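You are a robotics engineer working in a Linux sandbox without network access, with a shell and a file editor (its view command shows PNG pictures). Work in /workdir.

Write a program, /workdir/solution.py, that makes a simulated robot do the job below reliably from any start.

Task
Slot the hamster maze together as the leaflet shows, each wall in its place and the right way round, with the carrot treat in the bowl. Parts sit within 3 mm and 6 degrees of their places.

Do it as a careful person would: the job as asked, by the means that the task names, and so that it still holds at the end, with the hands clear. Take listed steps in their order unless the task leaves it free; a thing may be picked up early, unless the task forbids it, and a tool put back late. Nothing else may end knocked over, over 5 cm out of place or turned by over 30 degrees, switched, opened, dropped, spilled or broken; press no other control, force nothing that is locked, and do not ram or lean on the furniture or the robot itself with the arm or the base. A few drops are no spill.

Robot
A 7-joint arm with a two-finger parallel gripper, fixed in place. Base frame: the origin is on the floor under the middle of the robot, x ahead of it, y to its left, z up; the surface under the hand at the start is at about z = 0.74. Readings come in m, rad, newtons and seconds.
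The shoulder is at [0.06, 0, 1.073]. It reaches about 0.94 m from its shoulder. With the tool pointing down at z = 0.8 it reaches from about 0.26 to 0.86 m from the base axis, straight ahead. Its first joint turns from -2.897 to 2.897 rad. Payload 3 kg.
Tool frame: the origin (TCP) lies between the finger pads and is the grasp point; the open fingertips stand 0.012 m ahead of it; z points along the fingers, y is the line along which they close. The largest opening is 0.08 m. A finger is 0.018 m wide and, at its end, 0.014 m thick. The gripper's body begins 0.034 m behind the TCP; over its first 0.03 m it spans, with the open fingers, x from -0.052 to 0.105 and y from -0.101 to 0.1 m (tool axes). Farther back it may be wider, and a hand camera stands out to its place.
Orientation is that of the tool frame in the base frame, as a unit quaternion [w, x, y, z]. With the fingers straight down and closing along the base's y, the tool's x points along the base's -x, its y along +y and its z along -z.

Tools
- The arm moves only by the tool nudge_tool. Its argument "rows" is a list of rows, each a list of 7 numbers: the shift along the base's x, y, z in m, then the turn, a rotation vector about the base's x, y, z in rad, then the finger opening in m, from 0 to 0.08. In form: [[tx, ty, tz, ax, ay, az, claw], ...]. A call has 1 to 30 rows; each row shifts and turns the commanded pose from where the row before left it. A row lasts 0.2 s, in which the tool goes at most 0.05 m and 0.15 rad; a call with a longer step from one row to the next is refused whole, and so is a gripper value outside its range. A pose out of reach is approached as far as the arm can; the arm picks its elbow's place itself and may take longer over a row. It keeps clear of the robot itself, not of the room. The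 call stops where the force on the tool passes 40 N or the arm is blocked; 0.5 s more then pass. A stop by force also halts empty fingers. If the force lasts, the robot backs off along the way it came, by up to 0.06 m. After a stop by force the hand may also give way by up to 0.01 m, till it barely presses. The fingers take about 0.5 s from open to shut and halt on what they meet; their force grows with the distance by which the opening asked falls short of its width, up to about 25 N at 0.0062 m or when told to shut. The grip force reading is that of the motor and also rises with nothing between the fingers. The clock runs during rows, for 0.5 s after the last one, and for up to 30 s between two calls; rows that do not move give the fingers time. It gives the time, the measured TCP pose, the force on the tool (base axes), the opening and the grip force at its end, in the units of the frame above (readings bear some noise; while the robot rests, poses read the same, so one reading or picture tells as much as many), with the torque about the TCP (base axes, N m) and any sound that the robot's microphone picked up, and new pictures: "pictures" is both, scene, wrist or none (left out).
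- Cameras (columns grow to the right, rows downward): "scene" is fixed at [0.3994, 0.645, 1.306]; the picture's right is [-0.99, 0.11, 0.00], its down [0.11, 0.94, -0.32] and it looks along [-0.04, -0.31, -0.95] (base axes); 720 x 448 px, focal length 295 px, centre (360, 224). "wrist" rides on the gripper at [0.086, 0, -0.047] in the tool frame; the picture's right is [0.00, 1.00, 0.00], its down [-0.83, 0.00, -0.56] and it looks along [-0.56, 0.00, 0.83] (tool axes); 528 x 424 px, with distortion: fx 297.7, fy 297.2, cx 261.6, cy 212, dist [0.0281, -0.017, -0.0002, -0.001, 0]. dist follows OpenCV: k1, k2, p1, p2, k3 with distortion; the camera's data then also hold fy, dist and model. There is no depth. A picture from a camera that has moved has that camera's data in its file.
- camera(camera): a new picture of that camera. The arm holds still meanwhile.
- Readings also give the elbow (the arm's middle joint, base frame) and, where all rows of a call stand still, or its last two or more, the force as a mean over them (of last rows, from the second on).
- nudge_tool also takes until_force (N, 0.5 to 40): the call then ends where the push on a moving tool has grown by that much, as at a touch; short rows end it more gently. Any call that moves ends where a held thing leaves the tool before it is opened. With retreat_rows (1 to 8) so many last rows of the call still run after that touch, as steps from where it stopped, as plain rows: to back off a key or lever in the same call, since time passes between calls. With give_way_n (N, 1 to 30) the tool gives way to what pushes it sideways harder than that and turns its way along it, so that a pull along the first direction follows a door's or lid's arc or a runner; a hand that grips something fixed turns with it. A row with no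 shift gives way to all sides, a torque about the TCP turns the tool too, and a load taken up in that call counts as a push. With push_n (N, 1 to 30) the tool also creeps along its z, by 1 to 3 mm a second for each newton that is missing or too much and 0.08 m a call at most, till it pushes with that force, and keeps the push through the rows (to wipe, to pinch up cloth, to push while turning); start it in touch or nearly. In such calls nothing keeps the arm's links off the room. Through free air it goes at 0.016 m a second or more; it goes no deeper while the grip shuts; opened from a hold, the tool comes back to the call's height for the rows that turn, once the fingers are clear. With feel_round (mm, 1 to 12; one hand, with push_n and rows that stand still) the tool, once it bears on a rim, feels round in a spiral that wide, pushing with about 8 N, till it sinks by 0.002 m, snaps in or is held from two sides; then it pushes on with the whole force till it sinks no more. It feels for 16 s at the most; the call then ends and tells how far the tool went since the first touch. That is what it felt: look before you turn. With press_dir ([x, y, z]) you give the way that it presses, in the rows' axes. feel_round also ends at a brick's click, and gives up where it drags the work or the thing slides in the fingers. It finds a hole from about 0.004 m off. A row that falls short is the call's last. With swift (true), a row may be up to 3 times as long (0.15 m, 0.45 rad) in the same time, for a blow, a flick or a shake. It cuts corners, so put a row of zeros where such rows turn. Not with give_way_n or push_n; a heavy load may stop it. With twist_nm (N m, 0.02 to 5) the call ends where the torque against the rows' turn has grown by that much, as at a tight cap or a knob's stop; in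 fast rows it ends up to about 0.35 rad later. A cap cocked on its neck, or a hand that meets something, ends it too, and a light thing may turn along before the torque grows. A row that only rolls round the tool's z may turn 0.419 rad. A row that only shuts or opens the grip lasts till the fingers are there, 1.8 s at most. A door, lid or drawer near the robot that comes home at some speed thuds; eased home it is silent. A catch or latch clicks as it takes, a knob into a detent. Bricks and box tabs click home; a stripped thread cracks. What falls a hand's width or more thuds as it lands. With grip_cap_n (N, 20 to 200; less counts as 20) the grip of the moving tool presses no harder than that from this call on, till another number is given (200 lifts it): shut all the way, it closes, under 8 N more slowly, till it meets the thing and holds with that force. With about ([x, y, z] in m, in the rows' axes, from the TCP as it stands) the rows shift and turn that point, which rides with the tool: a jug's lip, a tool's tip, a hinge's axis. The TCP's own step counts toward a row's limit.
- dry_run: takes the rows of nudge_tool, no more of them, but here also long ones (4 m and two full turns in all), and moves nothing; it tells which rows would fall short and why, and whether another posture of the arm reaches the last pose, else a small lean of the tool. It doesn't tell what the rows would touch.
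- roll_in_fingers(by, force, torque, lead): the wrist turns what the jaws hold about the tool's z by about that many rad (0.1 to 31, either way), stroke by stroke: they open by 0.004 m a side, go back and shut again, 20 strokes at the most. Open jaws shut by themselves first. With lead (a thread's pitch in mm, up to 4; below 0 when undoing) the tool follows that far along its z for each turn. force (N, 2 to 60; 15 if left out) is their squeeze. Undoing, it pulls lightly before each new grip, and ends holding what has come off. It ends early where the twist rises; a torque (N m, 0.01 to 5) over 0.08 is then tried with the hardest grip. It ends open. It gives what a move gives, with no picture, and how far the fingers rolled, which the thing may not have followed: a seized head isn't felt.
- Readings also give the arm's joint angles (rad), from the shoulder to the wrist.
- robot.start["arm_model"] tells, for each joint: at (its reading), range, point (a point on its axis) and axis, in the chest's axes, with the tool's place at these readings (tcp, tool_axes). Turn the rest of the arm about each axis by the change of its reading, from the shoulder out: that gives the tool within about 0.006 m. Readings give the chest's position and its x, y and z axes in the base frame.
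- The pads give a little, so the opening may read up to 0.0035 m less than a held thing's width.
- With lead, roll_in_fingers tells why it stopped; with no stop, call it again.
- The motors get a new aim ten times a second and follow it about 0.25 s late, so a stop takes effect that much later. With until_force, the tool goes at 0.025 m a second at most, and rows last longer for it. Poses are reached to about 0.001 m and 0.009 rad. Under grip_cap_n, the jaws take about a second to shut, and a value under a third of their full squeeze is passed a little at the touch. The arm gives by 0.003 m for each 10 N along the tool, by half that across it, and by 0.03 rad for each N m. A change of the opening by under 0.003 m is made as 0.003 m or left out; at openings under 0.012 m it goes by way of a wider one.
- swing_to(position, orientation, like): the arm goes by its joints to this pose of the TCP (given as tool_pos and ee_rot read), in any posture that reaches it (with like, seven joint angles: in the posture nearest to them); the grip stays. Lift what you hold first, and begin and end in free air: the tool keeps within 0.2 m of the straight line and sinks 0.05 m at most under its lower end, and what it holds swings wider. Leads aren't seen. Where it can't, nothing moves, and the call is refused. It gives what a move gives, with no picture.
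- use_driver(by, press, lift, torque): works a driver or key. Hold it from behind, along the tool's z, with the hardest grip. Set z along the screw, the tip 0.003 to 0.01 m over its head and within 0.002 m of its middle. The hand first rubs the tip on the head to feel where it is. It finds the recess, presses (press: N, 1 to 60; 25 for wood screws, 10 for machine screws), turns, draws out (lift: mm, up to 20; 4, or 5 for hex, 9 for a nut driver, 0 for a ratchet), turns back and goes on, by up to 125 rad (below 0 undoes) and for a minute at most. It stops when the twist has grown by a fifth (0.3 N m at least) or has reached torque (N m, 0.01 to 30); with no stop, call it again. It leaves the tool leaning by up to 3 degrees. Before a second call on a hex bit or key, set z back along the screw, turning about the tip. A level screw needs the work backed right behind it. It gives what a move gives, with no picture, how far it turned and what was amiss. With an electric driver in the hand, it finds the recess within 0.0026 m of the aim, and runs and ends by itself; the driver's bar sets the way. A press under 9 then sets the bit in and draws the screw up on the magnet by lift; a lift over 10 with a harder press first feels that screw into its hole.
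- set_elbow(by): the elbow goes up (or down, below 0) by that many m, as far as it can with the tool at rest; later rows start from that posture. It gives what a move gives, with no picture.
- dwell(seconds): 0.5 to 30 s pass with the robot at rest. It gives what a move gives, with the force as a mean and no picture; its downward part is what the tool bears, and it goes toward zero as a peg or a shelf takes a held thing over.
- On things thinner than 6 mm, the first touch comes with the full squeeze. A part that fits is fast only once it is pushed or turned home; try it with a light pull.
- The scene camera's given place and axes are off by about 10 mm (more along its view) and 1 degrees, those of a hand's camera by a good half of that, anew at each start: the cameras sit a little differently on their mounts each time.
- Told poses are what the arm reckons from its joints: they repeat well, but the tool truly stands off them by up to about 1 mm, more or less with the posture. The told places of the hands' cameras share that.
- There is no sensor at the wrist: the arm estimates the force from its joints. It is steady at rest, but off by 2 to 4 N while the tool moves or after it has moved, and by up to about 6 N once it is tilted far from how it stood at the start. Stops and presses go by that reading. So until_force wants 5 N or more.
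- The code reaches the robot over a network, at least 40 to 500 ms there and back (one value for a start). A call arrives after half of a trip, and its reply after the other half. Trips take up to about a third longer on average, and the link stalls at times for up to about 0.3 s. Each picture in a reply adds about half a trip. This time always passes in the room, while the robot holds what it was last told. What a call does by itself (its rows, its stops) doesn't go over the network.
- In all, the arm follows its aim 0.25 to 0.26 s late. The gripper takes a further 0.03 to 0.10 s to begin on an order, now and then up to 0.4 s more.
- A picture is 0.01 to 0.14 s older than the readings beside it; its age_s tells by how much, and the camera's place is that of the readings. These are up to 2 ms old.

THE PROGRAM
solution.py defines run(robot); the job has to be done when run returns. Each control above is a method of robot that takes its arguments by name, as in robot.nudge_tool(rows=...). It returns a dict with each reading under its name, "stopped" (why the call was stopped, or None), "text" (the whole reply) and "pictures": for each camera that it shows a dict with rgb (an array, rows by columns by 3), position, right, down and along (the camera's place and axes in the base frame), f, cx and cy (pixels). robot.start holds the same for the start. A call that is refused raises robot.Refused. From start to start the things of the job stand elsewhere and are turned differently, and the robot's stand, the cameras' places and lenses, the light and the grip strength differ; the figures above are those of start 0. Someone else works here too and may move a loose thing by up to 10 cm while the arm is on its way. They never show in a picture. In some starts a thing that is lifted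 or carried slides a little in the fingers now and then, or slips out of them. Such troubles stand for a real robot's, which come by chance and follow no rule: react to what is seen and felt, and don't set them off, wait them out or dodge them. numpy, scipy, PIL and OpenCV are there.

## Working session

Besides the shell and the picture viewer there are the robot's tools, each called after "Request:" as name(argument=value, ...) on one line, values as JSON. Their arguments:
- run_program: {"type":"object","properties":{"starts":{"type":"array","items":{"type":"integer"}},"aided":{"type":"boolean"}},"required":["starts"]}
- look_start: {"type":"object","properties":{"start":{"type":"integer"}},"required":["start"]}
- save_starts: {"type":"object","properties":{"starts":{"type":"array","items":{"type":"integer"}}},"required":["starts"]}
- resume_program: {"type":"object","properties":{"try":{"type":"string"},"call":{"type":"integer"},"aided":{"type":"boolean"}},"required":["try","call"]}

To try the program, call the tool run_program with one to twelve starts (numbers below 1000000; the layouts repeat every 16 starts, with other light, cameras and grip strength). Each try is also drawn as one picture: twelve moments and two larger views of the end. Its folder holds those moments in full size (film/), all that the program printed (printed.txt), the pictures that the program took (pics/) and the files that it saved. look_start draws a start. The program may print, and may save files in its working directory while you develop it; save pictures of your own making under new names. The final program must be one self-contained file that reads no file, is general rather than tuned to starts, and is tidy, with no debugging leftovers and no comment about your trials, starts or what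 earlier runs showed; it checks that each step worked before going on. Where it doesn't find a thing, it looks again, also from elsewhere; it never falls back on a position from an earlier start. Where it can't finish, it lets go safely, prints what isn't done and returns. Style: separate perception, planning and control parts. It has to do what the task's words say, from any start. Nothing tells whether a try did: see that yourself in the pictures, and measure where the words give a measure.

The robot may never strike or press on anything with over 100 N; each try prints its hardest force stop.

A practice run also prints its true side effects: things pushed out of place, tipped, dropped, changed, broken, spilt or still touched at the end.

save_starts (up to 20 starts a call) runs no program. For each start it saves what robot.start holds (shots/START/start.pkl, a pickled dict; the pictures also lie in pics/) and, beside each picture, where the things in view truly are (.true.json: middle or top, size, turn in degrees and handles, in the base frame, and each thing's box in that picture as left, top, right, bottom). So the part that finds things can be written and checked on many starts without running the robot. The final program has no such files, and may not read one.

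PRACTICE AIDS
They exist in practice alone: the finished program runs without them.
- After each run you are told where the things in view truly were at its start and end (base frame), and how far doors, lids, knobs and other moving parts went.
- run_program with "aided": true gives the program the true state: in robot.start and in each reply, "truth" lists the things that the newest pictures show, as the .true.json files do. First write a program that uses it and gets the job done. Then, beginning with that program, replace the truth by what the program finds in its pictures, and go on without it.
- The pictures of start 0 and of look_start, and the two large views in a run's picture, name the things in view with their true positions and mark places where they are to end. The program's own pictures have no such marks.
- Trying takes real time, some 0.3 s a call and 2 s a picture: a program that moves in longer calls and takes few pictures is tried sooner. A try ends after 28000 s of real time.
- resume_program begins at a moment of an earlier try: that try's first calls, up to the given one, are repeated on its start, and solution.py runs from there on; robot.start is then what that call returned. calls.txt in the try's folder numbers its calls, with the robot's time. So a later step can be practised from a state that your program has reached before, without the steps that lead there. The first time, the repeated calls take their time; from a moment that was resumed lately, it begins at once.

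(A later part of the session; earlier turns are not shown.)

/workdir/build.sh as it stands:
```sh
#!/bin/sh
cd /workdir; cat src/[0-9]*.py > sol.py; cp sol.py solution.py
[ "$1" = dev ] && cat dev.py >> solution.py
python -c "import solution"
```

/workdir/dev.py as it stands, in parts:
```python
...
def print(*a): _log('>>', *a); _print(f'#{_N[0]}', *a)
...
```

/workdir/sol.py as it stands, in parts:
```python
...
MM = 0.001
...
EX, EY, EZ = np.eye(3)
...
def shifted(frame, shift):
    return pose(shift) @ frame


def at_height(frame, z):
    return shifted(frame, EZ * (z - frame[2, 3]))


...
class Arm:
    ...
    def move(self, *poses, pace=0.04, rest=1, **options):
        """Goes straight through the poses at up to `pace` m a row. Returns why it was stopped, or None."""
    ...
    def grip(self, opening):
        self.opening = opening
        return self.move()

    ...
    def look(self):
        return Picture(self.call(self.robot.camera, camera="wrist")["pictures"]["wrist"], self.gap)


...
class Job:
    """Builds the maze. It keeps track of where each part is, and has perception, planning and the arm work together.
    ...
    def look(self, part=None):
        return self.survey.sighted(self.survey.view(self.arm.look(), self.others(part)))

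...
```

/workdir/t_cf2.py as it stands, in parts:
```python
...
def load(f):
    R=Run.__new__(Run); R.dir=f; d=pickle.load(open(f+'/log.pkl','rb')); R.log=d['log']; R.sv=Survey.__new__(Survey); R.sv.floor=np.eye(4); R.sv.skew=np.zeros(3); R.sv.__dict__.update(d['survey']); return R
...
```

```bash
cd /workdir && cat mkres.py d_one.py; tail -12 dev.py; grep -n "" runs/063_start206/calls.txt | sed -n '292,299p' | cut -c1-150; grep -n "PAD_END\|PAD_THICKNESS" src/*.py; sed -n '/^def finger_boxes/,/^def /p;/^def hand_boxes/,/^def /p' src/20_kit.py; sed -n 14,36p src/20_kit.py
```

```text
"""mkres.py TRY CALL [extra.py]: dev build that resumes from a logged state."""
import sys,pickle,base64,glob,os
os.system('./build.sh dev')
d=glob.glob(f'runs/{sys.argv[1]}')[0]; call=int(sys.argv[2]); L=pickle.load(open(d+'/log.pkl','rb'))
st=L['state'][call]
import numpy as np
import re
before=None; txt=open(d+'/log.txt').read(); txt=txt[:txt.index(f'#{max(n for n in map(int,re.findall(r"#(\d+) ",txt)) if n<=call)} ')]
if 'wall' in txt[txt.rindex('== '):].split('\n')[0] and ' take' in txt[txt.rindex('== '):]:
    ks=[int(k) for k in re.findall(r'overview pics (\d+) (\d+)',txt[:txt.rindex(' take')])[-1]]
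    n=int(re.search(r'#(\d+) ',txt[txt.rindex(' take'):]).group(1))
    before=dict(logs=[L['log'][k] for k in ks],frames=L['state'][n-1]['frames']); print('before',ks)
if int(os.path.basename(d)[:3])<=57:
    for F in [st['frames']]+([before['frames']] if before else []): F[9],F[10]=F[10],F[9]
blob=base64.b64encode(pickle.dumps(dict(before=before,call=call,survey={**L['survey'],'board':st.get('board',L['survey']['board']),'floor':np.eye(4) if st.get('floor') is None else st['floor']},frames=st['frames'],start=L['start']))).decode()
s=open('solution.py').read()+f"\n_RESUME = {blob!r}\n"
for f in sys.argv[3:]: s+=open(f).read()
open('solution.py','w').write(s); print(os.path.basename(d),[int(x[2]) for x in st['frames']])

COUNT = 1
def _one(self):
    for part in [p for p in self.parts if p not in self.done][:COUNT]:
        if not self.fit(part, part.frame is not None and KNOWN): break
        self.done.append(part)
Job.build = _one
KNOWN = True
        sv = _JOB[0].survey
        _pickle.dump(dict(start={k: _JOB[0].start[k] for k in ('arm_model', 'chest position')}, log=_LOG, state=_STATE, survey=sv and dict(board=sv.board, mount=sv.mount, skew=sv.skew, edge_bias=sv.edge_bias)), open('log.pkl', 'wb'))
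        open('log.txt', 'w').write('\n'.join(_TXT) + '\n')
        _print('calls', np.diff(_SUM + [_N[0]]).tolist(), 'pics', len(_LOG), 'real', round(_time.time() - t0))
_wrap(Job, 'rake', lambda self, r, part, plan: _log(' raked', _p(part)), before=lambda self, part, plan: _log(' rake', _p(part)))
_wrap(globals(), 'search_wall', lambda w, r, *a: _log(f' search pic{len(_LOG)-1} {_p(w, r)}'))
_wrap(globals(), 'locate_wall', lambda w, r, *a: _log(f' locate pic{len(_LOG)-1} {r[1]:.2f} {_p(w, r[0])}'))
_wrap(Job, 'pinch', before=lambda self, wall, tool, o, hold: _log(' pinch', _p(wall), _truth(wall), f"hold{hold[:3,3]*1000} roll {np.arccos(-tool[2,2])/DEG:.0f}"))
_wrap(Job, 'lay_on_trestle', before=lambda self, wall, t, h, w, p: _log(' trestle', _r(t), f"hold{h[:3,3]*1000} width {w*1000:.0f} tilt {np.arccos(min(1,abs(h[1,2])))/DEG:.0f} to {_p(wall, p)}"))
_wrap(globals(), 'way_up', lambda t, r, *a: r.any() and _log(' aside', r * 1000))
_wrap(Job, 'shove', before=lambda self, wall, a, end: _log(' shove', _p(wall), 'to', _p(wall, end), 'tool', _r(a[0]), a[-1][:3, 3] * 1000))
_wrap(Job, 'right', before=lambda self, wall, a, way: _log(' right', _p(wall), 'tool', _r(a[0]), 'to', a[-1][:3, 3] * 1000))
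292:292 480.7 s camera
293:293 481.6 s nudge_tool
294:294 483.6 s nudge_tool
295:295 484.6 s nudge_tool
296:296 484.6 s camera
297:297 485.9 s nudge_tool
298:298 491.6 s nudge_tool
299:299 491.7 s camera
src/20_kit.py:20:PAD_THICKNESS, PAD_END = 0.0093, 0.0089
src/30_see.py:203:        back, (inner, outer) = side * (gap / 2 + PAD_THICKNESS), side * (gap / 2 + np.array([0.001, 0.008]))
src/30_see.py:205:                  Outline.line((FINGER_HALF, inner, PAD_END), (FINGER_HALF, outer, PAD_END), EZ, 8)]
def finger_boxes(tool, gap, margin=0.0):
    """The fingers, which widen from their pads toward the hand."""
    boxes = []
    for side in (-1, 1):
        for outer, half_width, back, front in ((0.015, FINGER_HALF, -0.008, FINGERTIP), (0.021, 0.0105, -0.018, -0.008),
                                               (0.028, 0.0105, -0.045, -0.018)):
            boxes.append(Box.between((-half_width - margin, side * (gap / 2 - margin), back - margin),
                                     (half_width + margin, side * (gap / 2 + outer + margin), front + margin), tool))
    return boxes


THICKNESS, DOOR_HALF = 0.004, 0.02
BOWL_RADIUS, BOWL_BORE, BOWL_FOOT, BOWL_HEIGHT = 0.017, 0.0138, 0.015, 0.027
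CARROT_SIDE = 0.015
POST_HEIGHT, POST_RADIUS, POST_HEAD_RADIUS, POST_HEAD_SPAN = 0.121, 0.004, 0.008, (0.100, 0.112)
POST_HEAD_Z, POST_NECK_Z = np.mean(POST_HEAD_SPAN), 0.0897

# Each paint as the logarithms of red to green and of blue to green.
PAINTS = {"blue": (-0.74, 0.51), "green": (-0.72, -0.67), "brown": (0.29, -0.66), "yellow": (0.35, -2.1),
          "white": (0.07, -0.13), "pink": (0.5, 0.02), "red": (1.6, -0.3)}
SHAFT_HUE = (0.4, -0.65)


@dataclass(frozen=True)
class WallShape:
    """A wall's own frame: origin in the middle of its lower edge, x along it, z up."""
    half: float
    height: float
    slots: tuple
    slot_span: tuple
    bays: tuple
    door_height: float
    rail_half: float


LONG = WallShape(half=0.133, height=0.082, slots=(-0.12, -0.06, 0.0, 0.06, 0.12), slot_span=(0.047, 0.082),
                 bays=(-0.09, -0.03, 0.03, 0.09), door_height=0.050, rail_half=0.125)
CROSS = WallShape(half=0.103, height=0.070, slots=(-0.09, -0.03, 0.03, 0.09), slot_span=(0.0, 0.035),
                  bays=(-0.06, 0.0, 0.06), door_height=0.038, rail_half=0.100)
RACKS = {LONG: [pose((-0.303, y, BOARD_Z)) for y in (-0.039, 0.011, 0.061, 0.111)],
         CROSS: [pose((x, 0.016, BOARD_Z), 90 * DEG * EZ) for x in (0.185, 0.230, 0.275, 0.320, 0.365)]}
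POST_STANDS = [pose((x, -0.109, BOARD_Z)) for x in (-0.360, -0.300)]


class Part:
    """A loose part. All its poses are in the board frame.

    `home` is where it belongs and `entry` how far it travels down into that place. `frame` is where it was last
    seen, or None while it is lost, and `rest` the place in a rack or stand that it came from. `middle` is a point
    in its own frame. Fingers that hold it are at most about `width` and at least `least_gap` apart, and it may
    slide down in them by about `sag`. `aims` are the offsets (mm along and across the jaws) at which it is offered
    to its place, one after the other.
    """

    entry, sag = -SEAT_Z, 0.003
    aims = (0, 0), (0, 0), (0, 0.7), (0, -0.7), (1, 0), (-1, 0)

    def __init__(self, name, home):
        self.name, self.home = name, home
        self.frame = self.rest = None


class Bowl(Part):
    width, least_gap, middle = 2 * BOWL_RADIUS, 0.017, EZ * BOWL_HEIGHT / 2

    def boxes(self, frame):
        return [Box.between((-BOWL_FOOT, -BOWL_FOOT, 0), (BOWL_FOOT, BOWL_FOOT, BOWL_HEIGHT),
                            frame @ pose(rotvec=turn * EZ)) for turn in (0, 45 * DEG)]


class Carrot(Part):
    width, least_gap, middle, entry = CARROT_SIDE, 0.0075, np.zeros(3), 0.006

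    def boxes(self, frame):
        return [Box(frame, np.full(3, CARROT_SIDE / 2))]


class Post(Part):
    width, least_gap, middle, sag = 2 * POST_HEAD_RADIUS, 0.004, EZ * POST_HEIGHT / 2, 0.018
    aims = (0, 0), (1.2, 0), (-1.2, 0), (2.2, 0), (0.6, 0.9), (0.6, -0.9), (-2.2, 0), (3.3, 0), (-3.3, 0)

    def __init__(self, colour):
        super().__init__(f"{colour} post", pose((*POST_HOLES[colour], SEAT_Z)))
        self.colour = colour

    def boxes(self, frame):
        neck = POST_HEAD_SPAN[0]
        return [Box.between((-r, -r, low), (r, r, high), frame)
                for r, low, high in ((POST_RADIUS, 0, neck), (POST_HEAD_RADIUS, neck, POST_HEIGHT))]


class Wall(Part):
    width, least_gap, sag = THICKNESS, 0.002, 0.04

    def __init__(self, colour, shape, line, doors=()):
        """`line` counts the grooves from the posts' side, or the long walls' slots from the left."""
        home = (pose((0, GROOVE_Y[line], SEAT_Z)) if shape is LONG else
                pose((LONG.slots[line], np.mean(GROOVE_Y), 0), 90 * DEG * EZ))
        super().__init__(f"{colour} {'long' if shape is LONG else 'cross'} wall", home)
        self.colour, self.shape, self.middle = colour, shape, EZ * shape.height / 2
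        self.entry = -SEAT_Z if shape is LONG else SEAT_Z + LONG.height
        self.doors = np.array([bay in doors for bay in range(len(shape.bays))])
        self.symmetric = np.array_equal(self.doors, self.doors[::-1])

    def boxes(self, frame):
        return [wall_box(self.shape, frame)]

    def in_doorway(self, points, margin=0.0):
        beside = np.abs(points[..., :1] - np.array(self.shape.bays)[self.doors])
        return np.any(beside < DOOR_HALF + margin, axis=-1) & (points[..., 2] < self.shape.door_height + margin)


def wall_box(shape, frame, margin=0.0):

MOUNT = np.array([[0, -0.8270, -0.5622, 0.0858],
                  [1, 0, 0, 0],
                  [0, -0.5622, 0.8270, -0.0478],
                  [0, 0, 0, 1]])
FINGERTIP, FINGER_HALF, WIDE_OPEN, LOOSE = 0.012, 0.009, 0.079, 0.009
PAD_THICKNESS, PAD_END = 0.0093, 0.0089


def finger_boxes(tool, gap, margin=0.0):
    """The fingers, which widen from their pads toward the hand."""
    boxes = []
    for side in (-1, 1):
        for outer, half_width, back, front in ((0.015, FINGER_HALF, -0.008, FINGERTIP), (0.021, 0.0105, -0.018, -0.008),
                                               (0.028, 0.0105, -0.045, -0.018)):
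            boxes.append(Box.between((-half_width - margin, side * (gap / 2 - margin), back - margin),
                                     (half_width + margin, side * (gap / 2 + outer + margin), front + margin), tool))
    return boxes


THICKNESS, DOOR_HALF = 0.004, 0.02
BOWL_RADIUS, BOWL_BORE, BOWL_FOOT, BOWL_HEIGHT = 0.017, 0.0138, 0.015, 0.027
CARROT_SIDE = 0.015
```

```bash
cd /workdir && awk '/== green long/{p=1} p' runs/063_start217/log.txt | grep -v "^   #" | sed 's/  */ /g' | cut -c1-150 | head -50; awk '/== green long/{p=1} p' runs/063_start217/log.txt | grep "^   #" | sed 's/ q3.*w[-0-9.,]*//; s/  */ /g' | cut -c1-130 | head -22
```

```text
== green long wall (call 148)
 take c[-302.9 11. 25. ] yaw 0.0 roll 0.0 pitch -0.0 hold [ 0. 0. 62.] lean -0 
 pic57 measure True slid [-0.1 0. -0. ] [ 0. -0. 0.]
 sight c[ -0.6 -80.4 90.7] yaw 0.0 roll -0.0 pitch 0.2 
 pic58 measure True slid [-0.1 0. -0. ] [ 0. -0. 0.]
 sight c[ -0.2 -78.2 44.9] yaw 0.0 roll -0.0 pitch 0.2 
 pic59 measure True slid [-0.1 0. -0. ] [ 0. -0. 0.]
 sight c[ 0.4 -79.2 44.9] yaw 0.1 roll 0.2 pitch -0.2 
 pic60 measure True slid [-0.1 0. -0. ] [ 0. -0. 0.]
 sight c[ 0.1 -78.8 27.9] yaw 0.1 roll -0.1 pitch -0.2 
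 rises [-1.5 -0.7]
 overview pics 61 62
 confirm pic62 green long wall 0.30 c[ -0.3 -80. 29. ] yaw -0.1 roll 1.6 pitch -0.0 
 overview pics 63 64
 search pic64 c[ 2.3 -82. 40.2] yaw -0.4 roll 3.0 pitch -0.8
 locate pic66 0.45 c[ -0.4 -80.8 34.2] yaw -0.0 roll 4.3 pitch 0.2
 locate pic68 0.38 c[ -0.3 -81.1 39.4] yaw -0.1 roll 3.5 pitch -0.0
 locate pic70 0.46 c[ -0.2 -81.6 37.5] yaw -0.1 roll 4.5 pitch 0.0
 locate pic72 0.43 c[ -0.4 -80.3 28.3] yaw -0.1 roll 2.3 pitch -0.2
 locate pic74 0.44 c[ -0.6 -80.3 32.1] yaw 0.0 roll 4.1 pitch 0.1
 locate pic76 0.40 c[ -0.4 -80.5 28.6] yaw -0.2 roll 2.1 pitch -0.3
 locate pic78 0.03 c[-264.6 15.8 9.2] yaw 0.2 roll -171.2 pitch 0.2
 locate pic80 0.03 c[-268.5 -1.2 38.5] yaw -0.1 roll -163.2 pitch -0.1
 locate pic82 0.44 c[ -0.4 -80.8 34. ] yaw -0.0 roll 4.2 pitch 0.1
 locate pic84 0.38 c[ -0.2 -80.8 40.6] yaw 0.1 roll 2.7 pitch 0.1
>> green long wall: the green long wall was not found
>> Not in place: green long wall, yellow long wall, white cross wall, red cross wall, brown cross wall, pink cross wall, brown cross wall, red post, g
 #149 nudge t322 at[-302.6 10. 87.8] off[ 0.3 -1. -0.2] [-0.1 0.2 0. ] F[-0.1 0.4 1.1] gap 24.0 
 #150 nudge t325 at[-302.5 10.5 46.5] off[ 0.4 -0.5 0.5] [-0.1 0.2 0. ] F[-0.4 0.6 0.7] gap 24.0 
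 #151 nudge t326 at[-302.4 10.8 46.1] off[ 0.5 -0.2 0.1] [0. 0.3 0. ] F[0.4 1.6 0.4] gap 4.0 
 #153 nudge t328 at[-302.6 11. 60.6] off[ 0.3 0. -0.4] [-0.1 0.2 0. ] F[-0.6 -0. -0.2] gap 4.0 
 #154 nudge t332 at[ -0.1 -79.9 112. ] off[-0.3 -0.9 -0.2] [-0. 0.2 0. ] F[-1.4 0.1 -0.4] gap 4.0 
 #156 nudge t336 at[ 0. -77.8 66.7] off[-0.7 -0.2 0.1] [-0.1 0.4 0. ] F[-0.1 0.5 2.3] gap 4.0 
 #158 nudge t339 at[ 0.5 -78.8 66.7] off[-0.3 -0.5 0. ] [0.1 0.2 0.1] F[-0. 0.1 2. ] gap 4.0 
 #160 nudge t341 at[ 0.5 -78.8 66.6] off[ 0. -0.7 -0.2] [0.1 0.4 0.1] F[-0.4 -0.1 2. ] gap 4.0 
 #161 nudge t344 at[ -0. -78.3 49.4] off[-0.5 -0.1 4.2] [-0. 0. 0.1] F[ 0.3 -0.1 1.2] gap 4.0 TOUCH
 #163 nudge t347 at[ 0. -78.2 49.4] off[0.1 0.1 0. ] [-0.2 0.4 -0. ] F[-0.2 -0.4 1.3] gap 13.0 
 #164 nudge t348 at[ 0. -78.2 89.4] off[0.1 0.1 0. ] [-0.2 0.4 -0. ] F[-0.5 0.4 -0.9] gap 13.0 
 #165 nudge t353 at[-63.8 -67.9 300.4] off[ 0. 0. -0.2] [ 0.4 0. -0.3] F[0.1 0.6 0.2] gap 13.0 
 #167 nudge t357 at[-238.1 38.7 308.2] off[ 0.4 0.6 -0.4] [ 0.5 -0. -0.2] F[ 0.4 -0.7 1.2] gap 13.0 
 #169 nudge t361 at[-63.7 -67.3 300.6] off[ 0.1 0.7 -0. ] [ 0.2 -0.1 -0.2] F[-0.1 0.1 -0.9] gap 13.0 
 #171 nudge t365 at[-238.1 38.6 308.3] off[ 0.4 0.5 -0.3] [ 0.5 -0. -0.1] F[-0.2 1.1 1.2] gap 13.0 
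 #172 set_e t366 at[-238.2 38.7 308.1] off[ 0.3 0.6 -0.5] [ 0.3 0. -0.1] F[0.3 1. 0.4] gap 13.0 1
 #174 nudge t377 at[ -44.8 -145.7 207.1] off[-0.2 0.3 -0.4] [0.1 0.4 0.1] F[-0.6 0.9 1.3] gap 13.0 
 #176 nudge t381 at[ 80.3 -72.9 208. ] off[0. 0.9 0.5] [ 0.2 0.1 -0.2] F[0.1 0.4 0.1] gap 13.0 
 #178 nudge t416 at[-67.5 -33.8 207.8] off[-0.5 0.6 0.3] [ 0.3 -0.3 0.3] F[0.4 0.1 0.6] gap 13.0 
 #180 nudge t420 at[ 4.5 -157.9 207.9] off[-0.6 1.4 0.4] [ 0.2 -0.4 -0.3] F[-0.2 1.1 0.6] gap 13.0 
 #181 nudge t422 at[ 5.3 -159.7 206.7] off[ 0.2 -0.4 -0.8] [-0.2 0. -0.2] F[-0.8 1.2 0.8] gap 13.0 
 #183 nudge t457 at[ -40.9 -149.6 218.5] off[ 1.4 -0.6 -0.2] [-0.2 0.2 -0.1] F[-0.6 0.7 0.2] gap 13.0 
```

```bash
cd /workdir && cat > d_neck.py <<'E'

def _neck(self):
    arm = self.arm; base = arm.aim
    arm.opening = 0.032
    for z in ZS:
        tool = at_height(base, z * MM)
        arm.opening = 0.032
        arm.move(tool, pace=0.01, until_force=6)
        z0 = arm.tool[2, 3]; f0 = arm.force
        arm.grip(0.0); g = arm.gap; z1 = arm.tool[2, 3]; f1 = arm.force - f0
        arm.look()
        arm.grip(0.025); f2 = arm.force - f0
        arm.look()
        print(f"z {z0*1000:.1f} -> {z1*1000:.1f} gap {g*1000:.1f} Fshut {f1} Fopen {f2} moved {(arm.tool[:3,3]-tool[:3,3])*1000}")
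        arm.opening = 0.032
        arm.move(at_height(base, 0.068), pace=0.004, until_force=6) if False else None
        arm.move(base, pace=0.01)
        arm.look()
Job.build = _neck
ZS = (73.9, 72.5, 73.2, 74.5, 75.0, 75.5, 76.0, 71.5, 70.5)
E
python mkres.py 063_start206 293 d_neck.py; python - <<'E'
import pickle, cv2, numpy as np
L=pickle.load(open('/workdir/runs/063_start217/log.pkl','rb'))['log']
ims=[np.ascontiguousarray(cv2.imdecode(L[k]['pictures']['wrist']['rgb'],1)[:,:,::-1]) for k in (61,62,65,66,67,68)]
cv2.imwrite('/workdir/v/p.png',np.vstack([np.hstack(ims[:3]),np.hstack(ims[3:])]))
E
```

```text
063_start206 [1, 1, 1, 1, 1, 1, 1, 1, 1, 1, 1, 1, 0]
```

Request:
resume_program(try="063_start206", call=293)

```text
start 206: the program ran to its end; ended at 535 s after 63 calls; force stops 0; side effects: none; picture: runs/064_start206/film.png
truly, at the start (base frame, m): green long wall middle [0.388, 0.496, 0.79], turned -45.0 degrees; yellow long wall middle [0.459, 0.566, 0.79], turned -45.0 degrees; blue long wall middle [0.353, 0.46, 0.79], turned -45.0 degrees; brown long wall middle [0.424, 0.531, 0.79], turned -45.0 degrees; brown cross wall middle [0.769, 0.122, 0.784], turned -45.0 degrees; red cross wall middle [0.832, 0.059, 0.784], turned -45.0 degrees; white cross wall middle [0.737, 0.154, 0.784], turned -45.0 degrees; pink cross wall middle [0.8, 0.091, 0.784], turned -45.0 degrees; brown cross wall middle [0.864, 0.027, 0.784], turned -45.0 degrees; green marker post middle [0.263, 0.451, 0.809], turned -45.0 degrees; red marker post middle [0.305, 0.409, 0.809], turned -45.0 degrees; treat bowl middle [0.321, 0.338, 0.762], turned -21.0 degrees; carrot treat middle [0.518, 0.069, 0.747], turned 143.0 degrees; hamster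 maze work board middle [0.571, 0.278, 0.752], turned -45.0 degrees; maze floor middle [0.595, 0.274, 0.757], turned -45.0 degrees
truly, at the end (base frame, m): green long wall middle [0.539, 0.218, 0.794], turned -45.0 degrees; yellow long wall middle [0.581, 0.26, 0.794], turned -45.0 degrees; blue long wall middle [0.624, 0.303, 0.794], turned -45.0 degrees; brown long wall middle [0.666, 0.346, 0.794], turned -45.0 degrees; brown cross wall middle [0.518, 0.367, 0.8], turned -45.0 degrees; red cross wall middle [0.56, 0.324, 0.8], turned -45.0 degrees; white cross wall middle [0.603, 0.282, 0.8], turned -45.0 degrees; pink cross wall middle [0.645, 0.239, 0.8], turned -45.0 degrees; brown cross wall middle [0.687, 0.198, 0.8], turned -45.0 degrees; green marker post middle [0.263, 0.451, 0.809], turned -42.0 degrees; red marker post middle [0.581, 0.133, 0.813], turned -98.0 degrees; hamster maze work board middle [0.571, 0.278, 0.752], turned -45.0 degrees; maze floor middle [0.595, 0.274, 0.757], turned -45.0 degrees
#298 z 73.7 -> 73.7 gap 8.0 Fshut [-0.  0.  0.] Fopen [-0.   0.1  0. ] moved [ 0.4  0.1 -0.2]
#305 z 72.7 -> 72.8 gap 8.0 Fshut [ 0. -0. -0.] Fopen [ 0.  -0.  -0.1] moved [0.2 0.3 0.3]
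#312 z 73.3 -> 73.3 gap 8.0 Fshut [ 0. -0. -0.] Fopen [ 0.  0. -0.] moved [ 0.6 -0.3  0.1]
#319 z 75.1 -> 75.1 gap 8.0 Fshut [-0.  -0.2  0.1] Fopen [ 0.  -0.1  0.1] moved [0.6 0.1 0.6]
#326 z 75.0 -> 75.0 gap 7.8 Fshut [-0.  -0.1  0. ] Fopen [ 0.  -0.1 -0. ] moved [ 0.2 -0.2 -0. ]
#333 z 75.7 -> 75.7 gap 7.8 Fshut [-0.1  0.  -0. ] Fopen [-0.1 -0.  -0. ] moved [0.8 0.1 0.2]
#340 z 76.3 -> 76.3 gap 7.8 Fshut [-0.1 -0.   0.1] Fopen [-0.1  0.   0. ] moved [0.6 0.1 0.3]
#347 z 71.8 -> 71.9 gap 7.8 Fshut [-0.8 -0.8  0.1] Fopen [-0.7 -0.6 -0.4] moved [1.1 0.1 0.4]
#354 z 70.6 -> 70.6 gap 7.8 Fshut [ 0.9 -1.3  0.5] Fopen [ 1.4 -1.5  0.2] moved [ 0.7 -0.1  0.1]
#356 Not in place: green post.
calls [] pics 27 real 72
```

View /workdir/v/p.png

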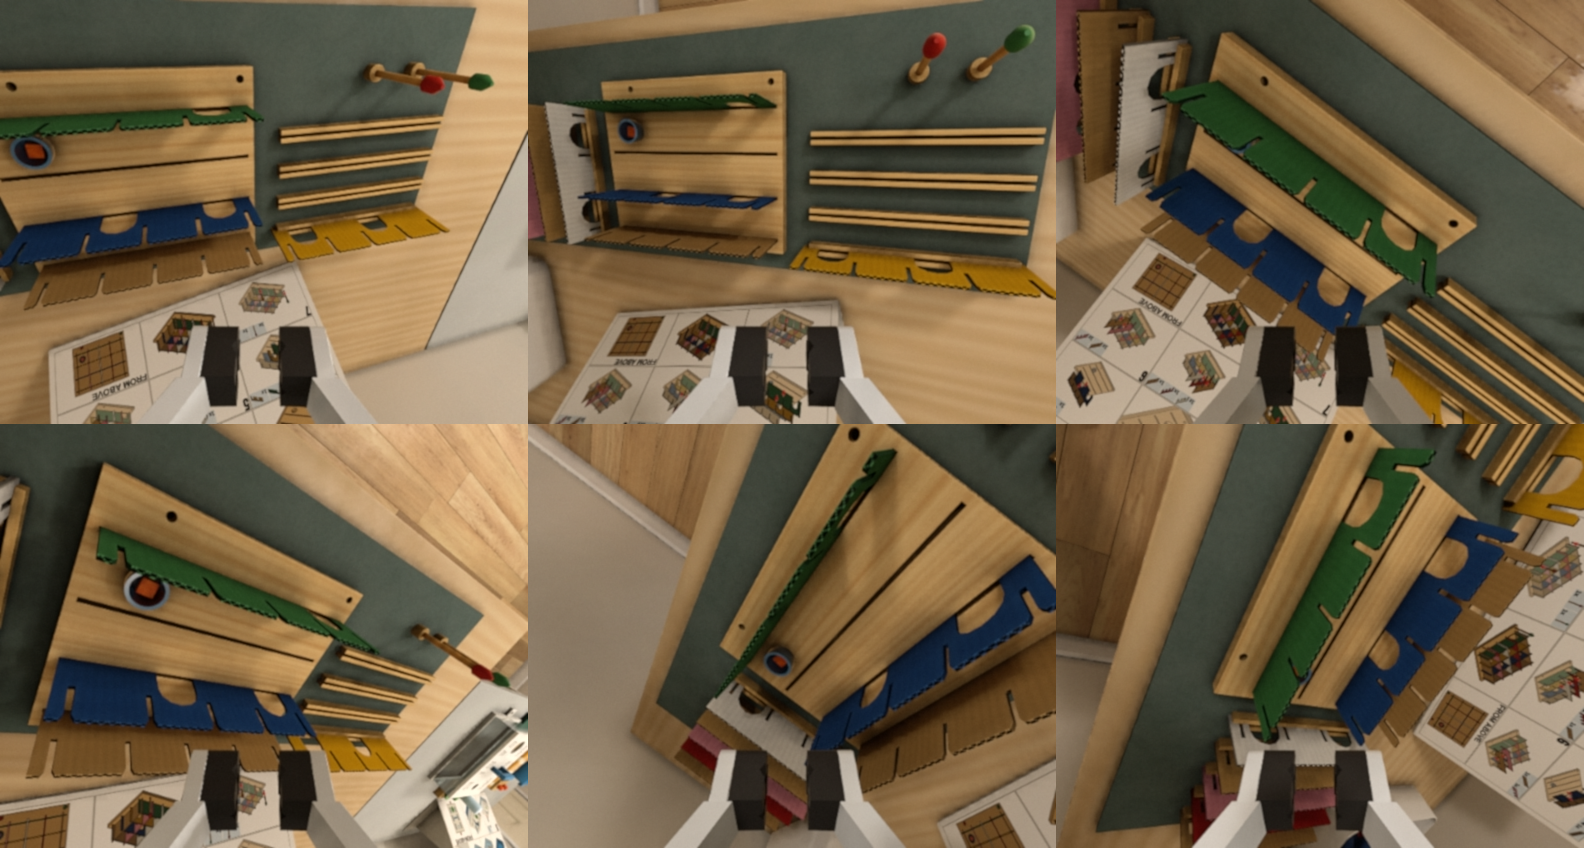

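```bash
cd /workdir && cat > d_neck2.py <<'E'

def _neck(self):
    arm = self.arm; arm.opening = 0.0; base = arm.aim; f0 = arm.force
    def say(what):
        arm.look(); print(f"{what}: at {(arm.tool[:3,3]-base[:3,3])*1000} gap {arm.gap*1000:.1f} F {arm.force-f0} grip {arm.reply['grasp_force']}")
    say('start')
    arm.grip(0.011); say('open 11')
    arm.grip(0.016); say('open 16')
    arm.grip(0.025); say('open 25')
    arm.move(shifted(base, -0.003 * EZ), pace=0.002, rest=2); say('down 3')
    arm.move(shifted(base, -0.006 * EZ), pace=0.002, rest=2); say('down 6')
    arm.move(shifted(base, 0.03 * EZ), pace=0.01, rest=2); say('up 30')
Job.build = _neck
E
python mkres.py 063_start206 295 d_neck2.py; sed -n '/^class Outline/,/^class Survey/p' src/30_see.py | head -190
```

```text
063_start206 [1, 1, 1, 1, 1, 1, 1, 1, 1, 1, 1, 1, 0]
class Outline:
    """Points on edges, each with the edge's direction and the way toward its stronger side."""
    points: np.ndarray
    along: np.ndarray
    toward: np.ndarray

    @staticmethod
    def line(start, end, toward, count):
        start, end = np.asarray(start, float), np.asarray(end, float)
        points = start + np.outer((np.arange(count) + 0.5) / count, end - start)
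        return Outline(points, np.tile(unit(end - start), (count, 1)), np.tile(toward, (count, 1)))

    @staticmethod
    def circle(centre, radius, count, outward=1):
        radial = compass(count)
        return Outline(np.asarray(centre) + radius * radial, np.cross(EZ, radial), outward * radial)

    @staticmethod
    def join(parts):
        return Outline(*(np.vstack([getattr(p, name) for p in parts]) for name in ("points", "along", "toward")))

    def only(self, keep):
        return Outline(self.points[keep], self.along[keep], self.toward[keep])

    def moved(self, frame):
        return Outline(apply(frame, self.points), self.along @ frame[:3, :3].T, self.toward @ frame[:3, :3].T)

    def normals(self, picture, eye):
        """The directions across the edges in a picture, toward their stronger side."""
        pixels = picture.project(eye, self.points)
        along, toward = (picture.project(eye, self.points + 1e-4 * way) - pixels for way in (self.along, self.toward))
        normals = unit(along)[:, ::-1] * (1, -1)
        return normals * np.where(np.sum(normals * toward, axis=1) < 0, -1, 1)[:, None]


class Edges:
    """Where the edges of an outline are found in a picture, within `reach` pixels of where they are expected."""

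    STEP = 0.5

    def __init__(self, picture, image, eye, outline, reach, contrast):
        outline = outline.only(picture.contains(picture.project(eye, outline.points), 4))
        self.picture, self.sought = picture, len(outline.points)
        self.points, self.pixels, self.normals = np.zeros((0, 3)), np.zeros((0, 2)), np.zeros((0, 2))
        if not self.sought:
            return
        pixels, normals = picture.project(eye, outline.points), outline.normals(picture, eye)
        along = normals[:, ::-1] * (1, -1)
        offsets = np.arange(-reach - 2, reach + 2.01, self.STEP)
        line = pixels[:, None] + offsets[:, None] * normals[:, None]
        profile = np.mean([sample(image, line + k * along[:, None]) for k in (-1, 0, 1)], axis=0)
        slope = ndimage.gaussian_filter1d(profile, 1.2, axis=1, order=1, mode="nearest") / self.STEP
        if slope.ndim == 3:
            slope = np.linalg.norm(slope, axis=2)
        peak = 3 + np.argmax((slope * np.exp(-0.35 * (offsets / reach) ** 2))[:, 3:-3], axis=1)
        before, top, after = (slope[np.arange(len(peak)), peak + k] for k in (-1, 0, 1))
        found = (top > contrast) & (top >= before) & (top >= after)
        offset = offsets[peak] + self.STEP * 0.5 * (after - before) / np.maximum(2 * top - before - after, 1e-9)
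        self.points, self.normals = outline.points[found], normals[found]
        self.pixels = (pixels + offset[:, None] * normals)[found]

    def misses(self, eye):
        """How many pixels the outline lies off the found edges, for a camera pose in the outline's frame."""
        return np.sum((self.picture.project(eye, self.points) - self.pixels) * self.normals, axis=1)

    def share(self, eye, within=1.0):
        return np.sum(np.abs(self.misses(eye)) < within) / max(self.sought, 1)


def robust_fit(misses, start, spread, scale):
    """The parameters that fit the misses (pixels) best, against outliers; each is expected within `spread` of 0."""
    spread = np.asarray(spread, float)

    def residuals(scaled):
        miss = misses(scaled * spread)
        return np.r_[np.sign(miss) * np.sqrt(np.log1p((miss / scale) ** 2)), scaled]

    return least_squares(residuals, np.asarray(start) / spread, method="lm", max_nfev=25 * len(spread)).x * spread


def floor_outline(eye):
    """The edges of the maze floor that stand out against something darker from this camera pose."""
    parts = []
    (hx, hy), (gx, gy) = FLOOR_HALF, GROOVE_HALF
    for side in (-1, 1):
        if side * eye[0, 3] < hx:
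            parts.append(Outline.line((side * hx, -hy, 0), (side * hx, hy, 0), -side * EX, 40))
        if side * eye[1, 3] < hy:
            parts.append(Outline.line((-hx, side * hy, 0), (hx, side * hy, 0), -side * EY, 30))
        for y in GROOVE_Y:
            parts.append(Outline.line((-gx, y + side * gy, 0), (gx, y + side * gy, 0), side * EY, 24))
            parts.append(Outline.line((side * gx, y - gy / 4, 0), (side * gx, y + gy / 4, 0), side * EX, 2))
    parts += [Outline.circle((*hole, 0), POST_HOLE_RADIUS, 10) for hole in POST_HOLES.values()]
    parts.append(Outline.circle((*BOWL_SEAT, 0), BOWL_SEAT_RADIUS, 24))
    return Outline.join(parts)


def rail_outline():
    """The edges of the rails' top faces."""
    parts = []
    for shape, frames in RACKS.items():
        for frame in frames:
            half, z, (along, across) = shape.rail_half, RAIL_Z - BOARD_Z, frame[:3, :2].T
            for side in (-1, 1):
                for y, inward in zip(side * np.array(RAIL_SIDES), (side, -side)):
                    parts.append(Outline.line(*apply(frame, [(-half, y, z), (half, y, z)]), inward * across, 8))
                for end in (-1, 1):
                    corners = apply(frame, [(end * half, side * y, z) for y in RAIL_SIDES])
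                    parts.append(Outline.line(*corners, -end * along, 1))
    return Outline.join(parts)


def board_outline(eye):
    """The rails, and the edges of the board that stand out against the table from this camera pose."""
    (left, near), (right, far) = BOARD_LOW, BOARD_HIGH
    corners = np.array([(left, near), (right, near), (right, far), (left, far)])
    corners, parts = np.c_[corners, np.full(4, BOARD_Z)], [rail_outline()]
    for start, end in zip(corners, np.roll(corners, -1, axis=0)):
        outward = np.cross(unit(end - start), EZ)
        if (start - eye[:3, 3]) @ outward > 0:
            parts.append(Outline.line(start, end, outward, 60))
    return Outline.join(parts)


def pad_outline(gap):
    """The dark finger pads as the wrist camera sees them: where each joins its finger, and where it ends."""
    lines = []
    for side in (-1, 1):
        back, (inner, outer) = side * (gap / 2 + PAD_THICKNESS), side * (gap / 2 + np.array([0.001, 0.008]))
        lines += [Outline.line((FINGER_HALF, back, -0.006), (FINGER_HALF, back, 0.006), side * EY, 16),
                  Outline.line((FINGER_HALF, inner, PAD_END), (FINGER_HALF, outer, PAD_END), EZ, 8)]
    return Outline.join(lines)


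def wood_edges(picture, eye, outline, blockers, reach):
    outline = outline.only(~hidden(blockers, eye, outline.points))
    return Edges(picture, picture.wood, eye, outline, reach, 5.0)


def find_board(pictures, tool):
    """A rough pose of the board in the base frame, from its pattern of bare wood and grey-green mat."""
    cell, half = 0.006, 85
    xs, ys = np.arange(-0.8, 1.5, cell), np.arange(-1.4, 1.4, cell)
    ground = np.stack([*np.meshgrid(xs, ys), np.full((len(ys), len(xs)), TABLE_HEIGHT + 0.014)], axis=-1)
    seen = np.zeros(ground.shape[:2], np.float32)
    for picture in pictures:
        red, _, blue = cv2.split(cv2.GaussianBlur(picture.rgb, (0, 0), 1.0))
        pixels = picture.project(picture.told, ground)
        valid = picture.contains(pixels)
        valid[valid] = ~hidden(finger_boxes(tool, picture.gap, 0.006), picture.told, ground[valid])
        valid = valid.astype(np.float32)
        wood = sample((red - blue) / (red + blue + 60) + 0.15 * np.log(red + 20), pixels) * valid
        around = cv2.GaussianBlur(wood, (0, 0), 8) / (cv2.GaussianBlur(valid, (0, 0), 8) + 1e-3)
        seen += np.clip((wood - around) / 0.08, -1, 1) * valid

    def within(points, low, high, margin=0.0):
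        return np.all((points[..., :2] > np.subtract(low, margin)) & (points[..., :2] < np.add(high, margin)), axis=-1)

    steps = np.arange(-half, half + 1) * cell
    patch = np.stack([*np.meshgrid(steps, steps), np.zeros((len(steps),) * 2)], axis=-1)
    middles = ground[half:-half, half:-half, :2]
    best_score, best = -np.inf, None
    for yaw in np.arange(0, 360, 3) * DEG:
        local = apply(pose(rotvec=-yaw * EZ), patch)
        pattern = within(local, BOARD_LOW, BOARD_HIGH, 0.035) - 2.0 * within(local, BOARD_LOW, BOARD_HIGH)
        pattern[(np.abs(local[..., 0]) > 0.17) & (local[..., 1] > -0.08)] = 0
        pattern[within(local, np.negative(FLOOR_HALF), FLOOR_HALF)] = 1
        score = cv2.matchTemplate(seen, pattern.astype(np.float32), cv2.TM_CCORR)
        row, column = np.unravel_index(np.argmax(score), score.shape)
        if score[row, column] > best_score:
            best_score, best = score[row, column], pose((*middles[row, column], TABLE_HEIGHT - TABLE_Z), yaw * EZ)
    return best


def match_floor(picture, board):
    """Sharpens a rough board pose by the floor's grooves and holes."""
    cell = 0.0015
    xs, ys = np.arange(-104, 105) * cell, np.arange(-92, 93) * cell
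    x, y = np.meshgrid(xs, ys)
    pattern = (np.abs(x) < FLOOR_HALF[0]) & (np.abs(y) < FLOOR_HALF[1])
    for groove in GROOVE_Y:
        pattern &= (np.abs(y - groove) > GROOVE_HALF[1]) | (np.abs(x) > GROOVE_HALF[0])
    for hole in POST_HOLES.values():
        pattern &= np.hypot(x - hole[0], y - hole[1]) > POST_HOLE_RADIUS
    pattern = pattern - 0.5 * (np.hypot(x - BOWL_SEAT[0], y - BOWL_SEAT[1]) < BOWL_SEAT_RADIUS)

    def detail(image):
        return cv2.GaussianBlur(image, (0, 0), 1.2) - cv2.GaussianBlur(image, (0, 0), 8)

    pattern, play = detail(pattern.astype(np.float32)), 50
```

Request:
resume_program(try="063_start206", call=295)

```text
start 206: the program ran to its end; ended at 494 s after 13 calls; force stops 0; side effects: maze marker0 is still touched; picture: runs/065_start206/film.png
truly, at the start (base frame, m): green long wall middle [0.388, 0.496, 0.79], turned -45.0 degrees; yellow long wall middle [0.459, 0.566, 0.79], turned -45.0 degrees; blue long wall middle [0.353, 0.46, 0.79], turned -45.0 degrees; brown long wall middle [0.424, 0.531, 0.79], turned -45.0 degrees; brown cross wall middle [0.769, 0.122, 0.784], turned -45.0 degrees; red cross wall middle [0.832, 0.059, 0.784], turned -45.0 degrees; white cross wall middle [0.737, 0.154, 0.784], turned -45.0 degrees; pink cross wall middle [0.8, 0.091, 0.784], turned -45.0 degrees; brown cross wall middle [0.864, 0.027, 0.784], turned -45.0 degrees; green marker post middle [0.263, 0.451, 0.809], turned -45.0 degrees; red marker post middle [0.305, 0.409, 0.809], turned -45.0 degrees; treat bowl middle [0.321, 0.338, 0.762], turned -21.0 degrees; carrot treat middle [0.518, 0.069, 0.747], turned 143.0 degrees; hamster maze work board middle [0.571, 0.278, 0.752], turned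 -45.0 degrees; maze floor middle [0.595, 0.274, 0.757], turned -45.0 degrees
truly, at the end (base frame, m): green long wall middle [0.54, 0.219, 0.794], turned -45.0 degrees; yellow long wall middle [0.583, 0.261, 0.794], turned -45.0 degrees; blue long wall middle [0.625, 0.304, 0.794], turned -45.0 degrees; brown long wall middle [0.668, 0.346, 0.794], turned -45.0 degrees; brown cross wall middle [0.52, 0.368, 0.8], turned -45.0 degrees; red cross wall middle [0.562, 0.325, 0.8], turned -45.0 degrees; white cross wall middle [0.604, 0.283, 0.8], turned -45.0 degrees; pink cross wall middle [0.647, 0.24, 0.8], turned -45.0 degrees; brown cross wall middle [0.689, 0.198, 0.8], turned -45.0 degrees; green marker post middle [0.273, 0.453, 0.839], turned -45.0 degrees; red marker post middle [0.582, 0.134, 0.813], turned -98.0 degrees; hamster maze work board middle [0.572, 0.279, 0.752], turned -45.0 degrees; maze floor middle [0.597, 0.274, 0.757], turned -45.0 degrees
#296 start: at [0. 0. 0.] gap 7.1 F [0. 0. 0.] grip 25.8
#298 open 11: at [-0.3 -0.6 -0.2] gap 10.9 F [-1.5 -1.6  1.3] grip 0.1
#300 open 16: at [-1.1 -2.1  0. ] gap 15.3 F [-1.  -2.2 -1.2] grip 0.0
#302 open 25: at [-3.  -4.7  0. ] gap 23.1 F [-4.4 -8.3  2.2] grip 0.0
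#304 down 3: at [-2.6 -4.6  0. ] gap 22.9 F [ -4.6 -12.3  11.1] grip 0.1
#306 down 6: at [-2.7 -4.2 -0.1] gap 22.5 F [ -4.4 -14.9  17.9] grip 0.0
#308 up 30: at [ 0.7 -0.1 29.4] gap 25.4 F [ 0.6 -0.6 -1.6] grip 0.1
#308 Not in place: green post.
calls [] pics 7 real 28
```

```bash
cd /workdir && cat > d_neck3.py <<'E'

def _neck(self):
    arm = self.arm; base = arm.aim; f0 = arm.force; arm.opening = 0.032
    def say(what):
        print(f"{what}: at {(arm.tool[:3,3]-base[:3,3])*1000} gap {arm.gap*1000:.1f} F {arm.force-f0} grip {arm.reply['grasp_force']}")
    rng = np.random.default_rng(1); out = []
    for k in range(70):
        z0 = arm.tool[2, 3]
        arm.grip(0.0); out.append(round(arm.gap * 1000, 1))
        if arm.gap < 0.00765:
            say(f'lock at {k} dz {(arm.tool[2,3]-z0)*1000:.1f}'); arm.look(); break
        arm.grip(0.032)
        arm.move(shifted(base, rng.uniform(-1, 1, 3) * (0.0008, 0.0008, 0.001)), pace=0.01, rest=1)
    print(out)
Job.build = _neck
E
python mkres.py 063_start206 294 d_neck3.py; sed -n '/^class Cue/,/^def locate_bowl/p' src/40_parts.py | head -150
```

```text
063_start206 [1, 1, 1, 1, 1, 1, 1, 1, 1, 1, 1, 1, 0]
class Cue:
    """Edges to look for in an image of a view. `outline` gives them for a camera place in the part's frame."""
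    view: View
    image: np.ndarray
    outline: Callable
    contrast: float


def fit_pose(cues, starts, spread, pivot, reaches=(5, 3, 2)):
    """Fits a part's pose to its edges. From each start it may shift and turn about the pivot by about `spread`.

    Returns the best pose and the share of its edges that were found.
    """
    def frame_of(p):
        return start @ pose(p[:3] + pivot, p[3:6]) @ pose(np.negative(pivot))

    def misses(p):
        back = inverse(frame_of(p))
        return np.concatenate([e.misses(back @ cue.view.eye) for e, cue in zip(edges, cues)])

    results = []
    for start in starts:
        fit = np.zeros(6)
        for reach in reaches:
            frame = frame_of(fit)
            edges = [cue.view.edges(cue.image, frame, cue.outline(apply(inverse(frame), cue.view.eye[:3, 3])),
                                    reach, cue.contrast) for cue in cues]
            fit = robust_fit(misses, fit, np.maximum(spread, 1e-7), max(0.25 * reach, 0.5))
        good = np.sum(np.exp(-0.5 * (misses(fit) / 0.7) ** 2))
        results.append((frame_of(fit), good / max(sum(e.sought for e in edges), 20)))
    return max(results, key=lambda result: result[1])


def likeliest(cues, frames, shifts, count):
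    """Of all the frames, each moved by all the shifts, those whose outlines lie best on the pictures' edges."""
    scores = np.zeros((len(frames), len(shifts)))
    for cue in cues:
        picture, eye = cue.view.picture, cue.view.eye
        slopes = [cv2.Sobel(cv2.GaussianBlur(cue.image, (0, 0), 1.3), -1, *way) / 8 for way in ((1, 0), (0, 1))]
        for row, frame in zip(scores, frames):
            outline = cue.outline(apply(inverse(frame), eye[:3, 3])).moved(frame)
            outline = outline.only(cue.view.shows(outline.points))
            if len(outline.points):
                pixels = picture.project(eye, outline.points + shifts[:, None])
                slope = sum(np.atleast_3d(sample(image, pixels)) * normal[:, None]
                            for image, normal in zip(slopes, outline.normals(picture, eye).T))
                slope = slope[..., 0] if cue.image.ndim == 2 else np.linalg.norm(slope, axis=2)
                row += np.tanh(slope / (2 * cue.contrast)).sum(axis=1)
    found = []
    for _ in range(count):
        k, j = np.unravel_index(np.argmax(scores), scores.shape)
        scores[k, np.linalg.norm(shifts - shifts[j], axis=1) < 0.005] = -np.inf
        found.append(shifted(frames[k], shifts[j]))
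    return found


AROUND = grid(np.arange(-14, 15, 2), np.arange(-14, 15, 2), (-4, 0, 4)) * MM


def round_sides(eye, low, high, count):
    """The two lines that bound a round piece, from a (radius, z) to a higher one, as seen from a point."""
    (r0, z0), (r1, z1) = low, high
    facing = unit(eye * (1, 1, 0))
    cos = np.clip((r0 + (r1 - r0) * (eye[2] - z0) / (z1 - z0)) / np.linalg.norm(eye[:2]), -0.9, 0.9)
    outs = [cos * facing + way * np.sqrt(1 - cos ** 2) * np.cross(EZ, facing) for way in (-1, 1)]
    return Outline.join([Outline.line(r0 * out + z0 * EZ, r1 * out + z1 * EZ, -out, count) for out in outs])


def round_end(eye, radius, z, inward, count):
    """The arc that bounds the end of a round piece as seen from a point; the piece lies `inward` along z of it."""
    ring = Outline.circle((0, 0, z), radius, 3 * count, -1)
    return ring.only(ring.toward @ unit(eye * (1, 1, 0)) * np.sign((eye[2] - z) * inward) < -0.5)


def bowl_cues(view):
    def rim(eye):
        if eye[2] < BOWL_HEIGHT:
            return round_end(eye, BOWL_RADIUS, BOWL_HEIGHT, -1, 14)
        top = (0, 0, BOWL_HEIGHT)
        return Outline.join([Outline.circle(top, BOWL_BORE, 40), Outline.circle(top, BOWL_RADIUS, 40, -1)])

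    def body(eye):
        return Outline.join([round_end(eye, BOWL_FOOT, 0.0008, 1, 16),
                             round_sides(eye, (BOWL_FOOT, 0.002), (BOWL_FOOT, 0.010), 6),
                             round_sides(eye, (BOWL_RADIUS, 0.018), (BOWL_RADIUS, 0.026), 4)])

    return [Cue(view, view.picture.rgb @ np.float32([-0.4, 0, 1]), rim, 2.0), Cue(view, view.picture.rgb, body, 4.0)]


def carrot_cues(view):
    def outline(eye):
        half, parts = CARROT_SIDE / 2, []
        for along, a, b in ((EX, EY, EZ), (EY, EZ, EX), (EZ, EX, EY)):
            for one, other in ((a, b), (a, -b), (-a, b), (-a, -b)):
                if (eye @ one > half) != (eye @ other > half):
                    middle = (one + other) * half
                    ends = middle + np.outer((-0.8, 0.8), half * along)
                    parts.append(Outline.line(*ends, -one - other, 7))
        return Outline.join(parts)

    red, green, _ = cv2.split(view.picture.rgb)
    return [Cue(view, np.clip((red - green) / (red + green + 15), 0.05, 0.4), outline, 0.025)]


def post_cues(view):
    def body(eye):
        neck, shoulder = POST_HEAD_SPAN
        return Outline.join([round_sides(eye, (POST_RADIUS, 0.016), (POST_RADIUS, 0.085), 14),
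                             round_end(eye, POST_HEAD_RADIUS, neck, 1, 10),
                             round_sides(eye, (POST_HEAD_RADIUS, neck + MM), (POST_HEAD_RADIUS, shoulder - MM), 3),
                             round_sides(eye, (0.0060, shoulder + 0.003), (0.0027, POST_HEIGHT - 0.001), 5),
                             round_end(eye, 0.002, POST_HEIGHT, -1, 6)])

    def tip(eye):
        return Outline.join([round_end(eye, POST_RADIUS, 0.0013, 1, 12),
                             round_sides(eye, (POST_RADIUS, 0.003), (POST_RADIUS, 0.016), 5)])

    return [Cue(view, view.picture.rgb, body, 4.0), Cue(view, view.picture.rgb @ np.float32([1, 0, -1.5]), tip, 2.0)]


def wall_profile(shape):
    """The straight edges of a wall without its doorways, in the wall's middle plane."""
    half, height, (low, high) = shape.half, shape.height, shape.slot_span
    joints = np.r_[-half, shape.slots, half]
    parts = [Outline.line((side * half, 0, 0.003), (side * half, 0, height - 0.003), -side * EX, 10)
             for side in (-1, 1)]
    parts += [Outline.line((x, 0, low + 0.005), (x, 0, high - 0.005), side * EX, 4)
              for slot in shape.slots for x, side in ((slot - 0.0023, -1), (slot + 0.0023, 1))]
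    for left, right in zip(joints[:-1], joints[1:]):
        count = round((right - left) / 0.012)
        parts.append(Outline.line((left + 0.004, 0, height), (right - 0.004, 0, height), -EZ, count))
    return Outline.join(parts)


def wall_cues(view, shape, profile=None, face=False):
    """A wall's edges: those of its silhouette, or of the `face` that is turned to the camera."""
    profile = profile or wall_profile(shape)

    def outline(eye):
        cut_hidden = face | (np.sum((eye - profile.points) * profile.toward, axis=1) > 0)
        to_face = np.outer((cut_hidden - 0.5) * np.sign(eye[1]) * THICKNESS, EY)
        return Outline(profile.points + to_face, profile.along, profile.toward)

    return [Cue(view, view.picture.rgb, outline, 5.0)]


def cues_of(part, views):
    if isinstance(part, Wall):
        return [cue for view in views for cue in wall_cues(view, part.shape)]
    return [cue for view in views for cue in {Bowl: bowl_cues, Carrot: carrot_cues, Post: post_cues}[type(part)](view)]
```

Request:
resume_program(try="063_start206", call=294)

```text
start 206: the program ran to its end; ended at 485 s after 2 calls; force stops 0; side effects: maze marker0 is still touched; picture: runs/066_start206/film.png
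truly, at the start (base frame, m): green long wall middle [0.388, 0.496, 0.79], turned -45.0 degrees; yellow long wall middle [0.459, 0.566, 0.79], turned -45.0 degrees; blue long wall middle [0.353, 0.46, 0.79], turned -45.0 degrees; brown long wall middle [0.424, 0.531, 0.79], turned -45.0 degrees; brown cross wall middle [0.769, 0.122, 0.784], turned -45.0 degrees; red cross wall middle [0.832, 0.059, 0.784], turned -45.0 degrees; white cross wall middle [0.737, 0.154, 0.784], turned -45.0 degrees; pink cross wall middle [0.8, 0.091, 0.784], turned -45.0 degrees; brown cross wall middle [0.864, 0.027, 0.784], turned -45.0 degrees; green marker post middle [0.263, 0.451, 0.809], turned -45.0 degrees; red marker post middle [0.305, 0.409, 0.809], turned -45.0 degrees; treat bowl middle [0.321, 0.338, 0.762], turned -21.0 degrees; carrot treat middle [0.518, 0.069, 0.747], turned 143.0 degrees; hamster maze work board middle [0.571, 0.278, 0.752], turned -45.0 degrees; maze floor middle [0.595, 0.274, 0.757], turned -45.0 degrees
truly, at the end (base frame, m): green long wall middle [0.539, 0.218, 0.794], turned -45.0 degrees; yellow long wall middle [0.581, 0.261, 0.794], turned -45.0 degrees; blue long wall middle [0.624, 0.303, 0.794], turned -45.0 degrees; brown long wall middle [0.666, 0.346, 0.794], turned -45.0 degrees; brown cross wall middle [0.518, 0.367, 0.8], turned -45.0 degrees; red cross wall middle [0.56, 0.324, 0.8], turned -45.0 degrees; white cross wall middle [0.603, 0.282, 0.8], turned -45.0 degrees; pink cross wall middle [0.645, 0.239, 0.8], turned -45.0 degrees; brown cross wall middle [0.687, 0.198, 0.8], turned -45.0 degrees; green marker post middle [0.263, 0.451, 0.81], turned -45.0 degrees; red marker post middle [0.581, 0.133, 0.813],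 turned -98.0 degrees; hamster maze work board middle [0.571, 0.278, 0.752], turned -45.0 degrees; maze floor middle [0.595, 0.274, 0.757], turned -45.0 degrees
#295 lock at 0 dz 0.5: at [-0.1  0.2  0.5] gap 7.1 F [-0.6  0.1  0.3] grip 26.1
#296 [7.1]
#296 Not in place: green post.
calls [] pics 1 real 3
```

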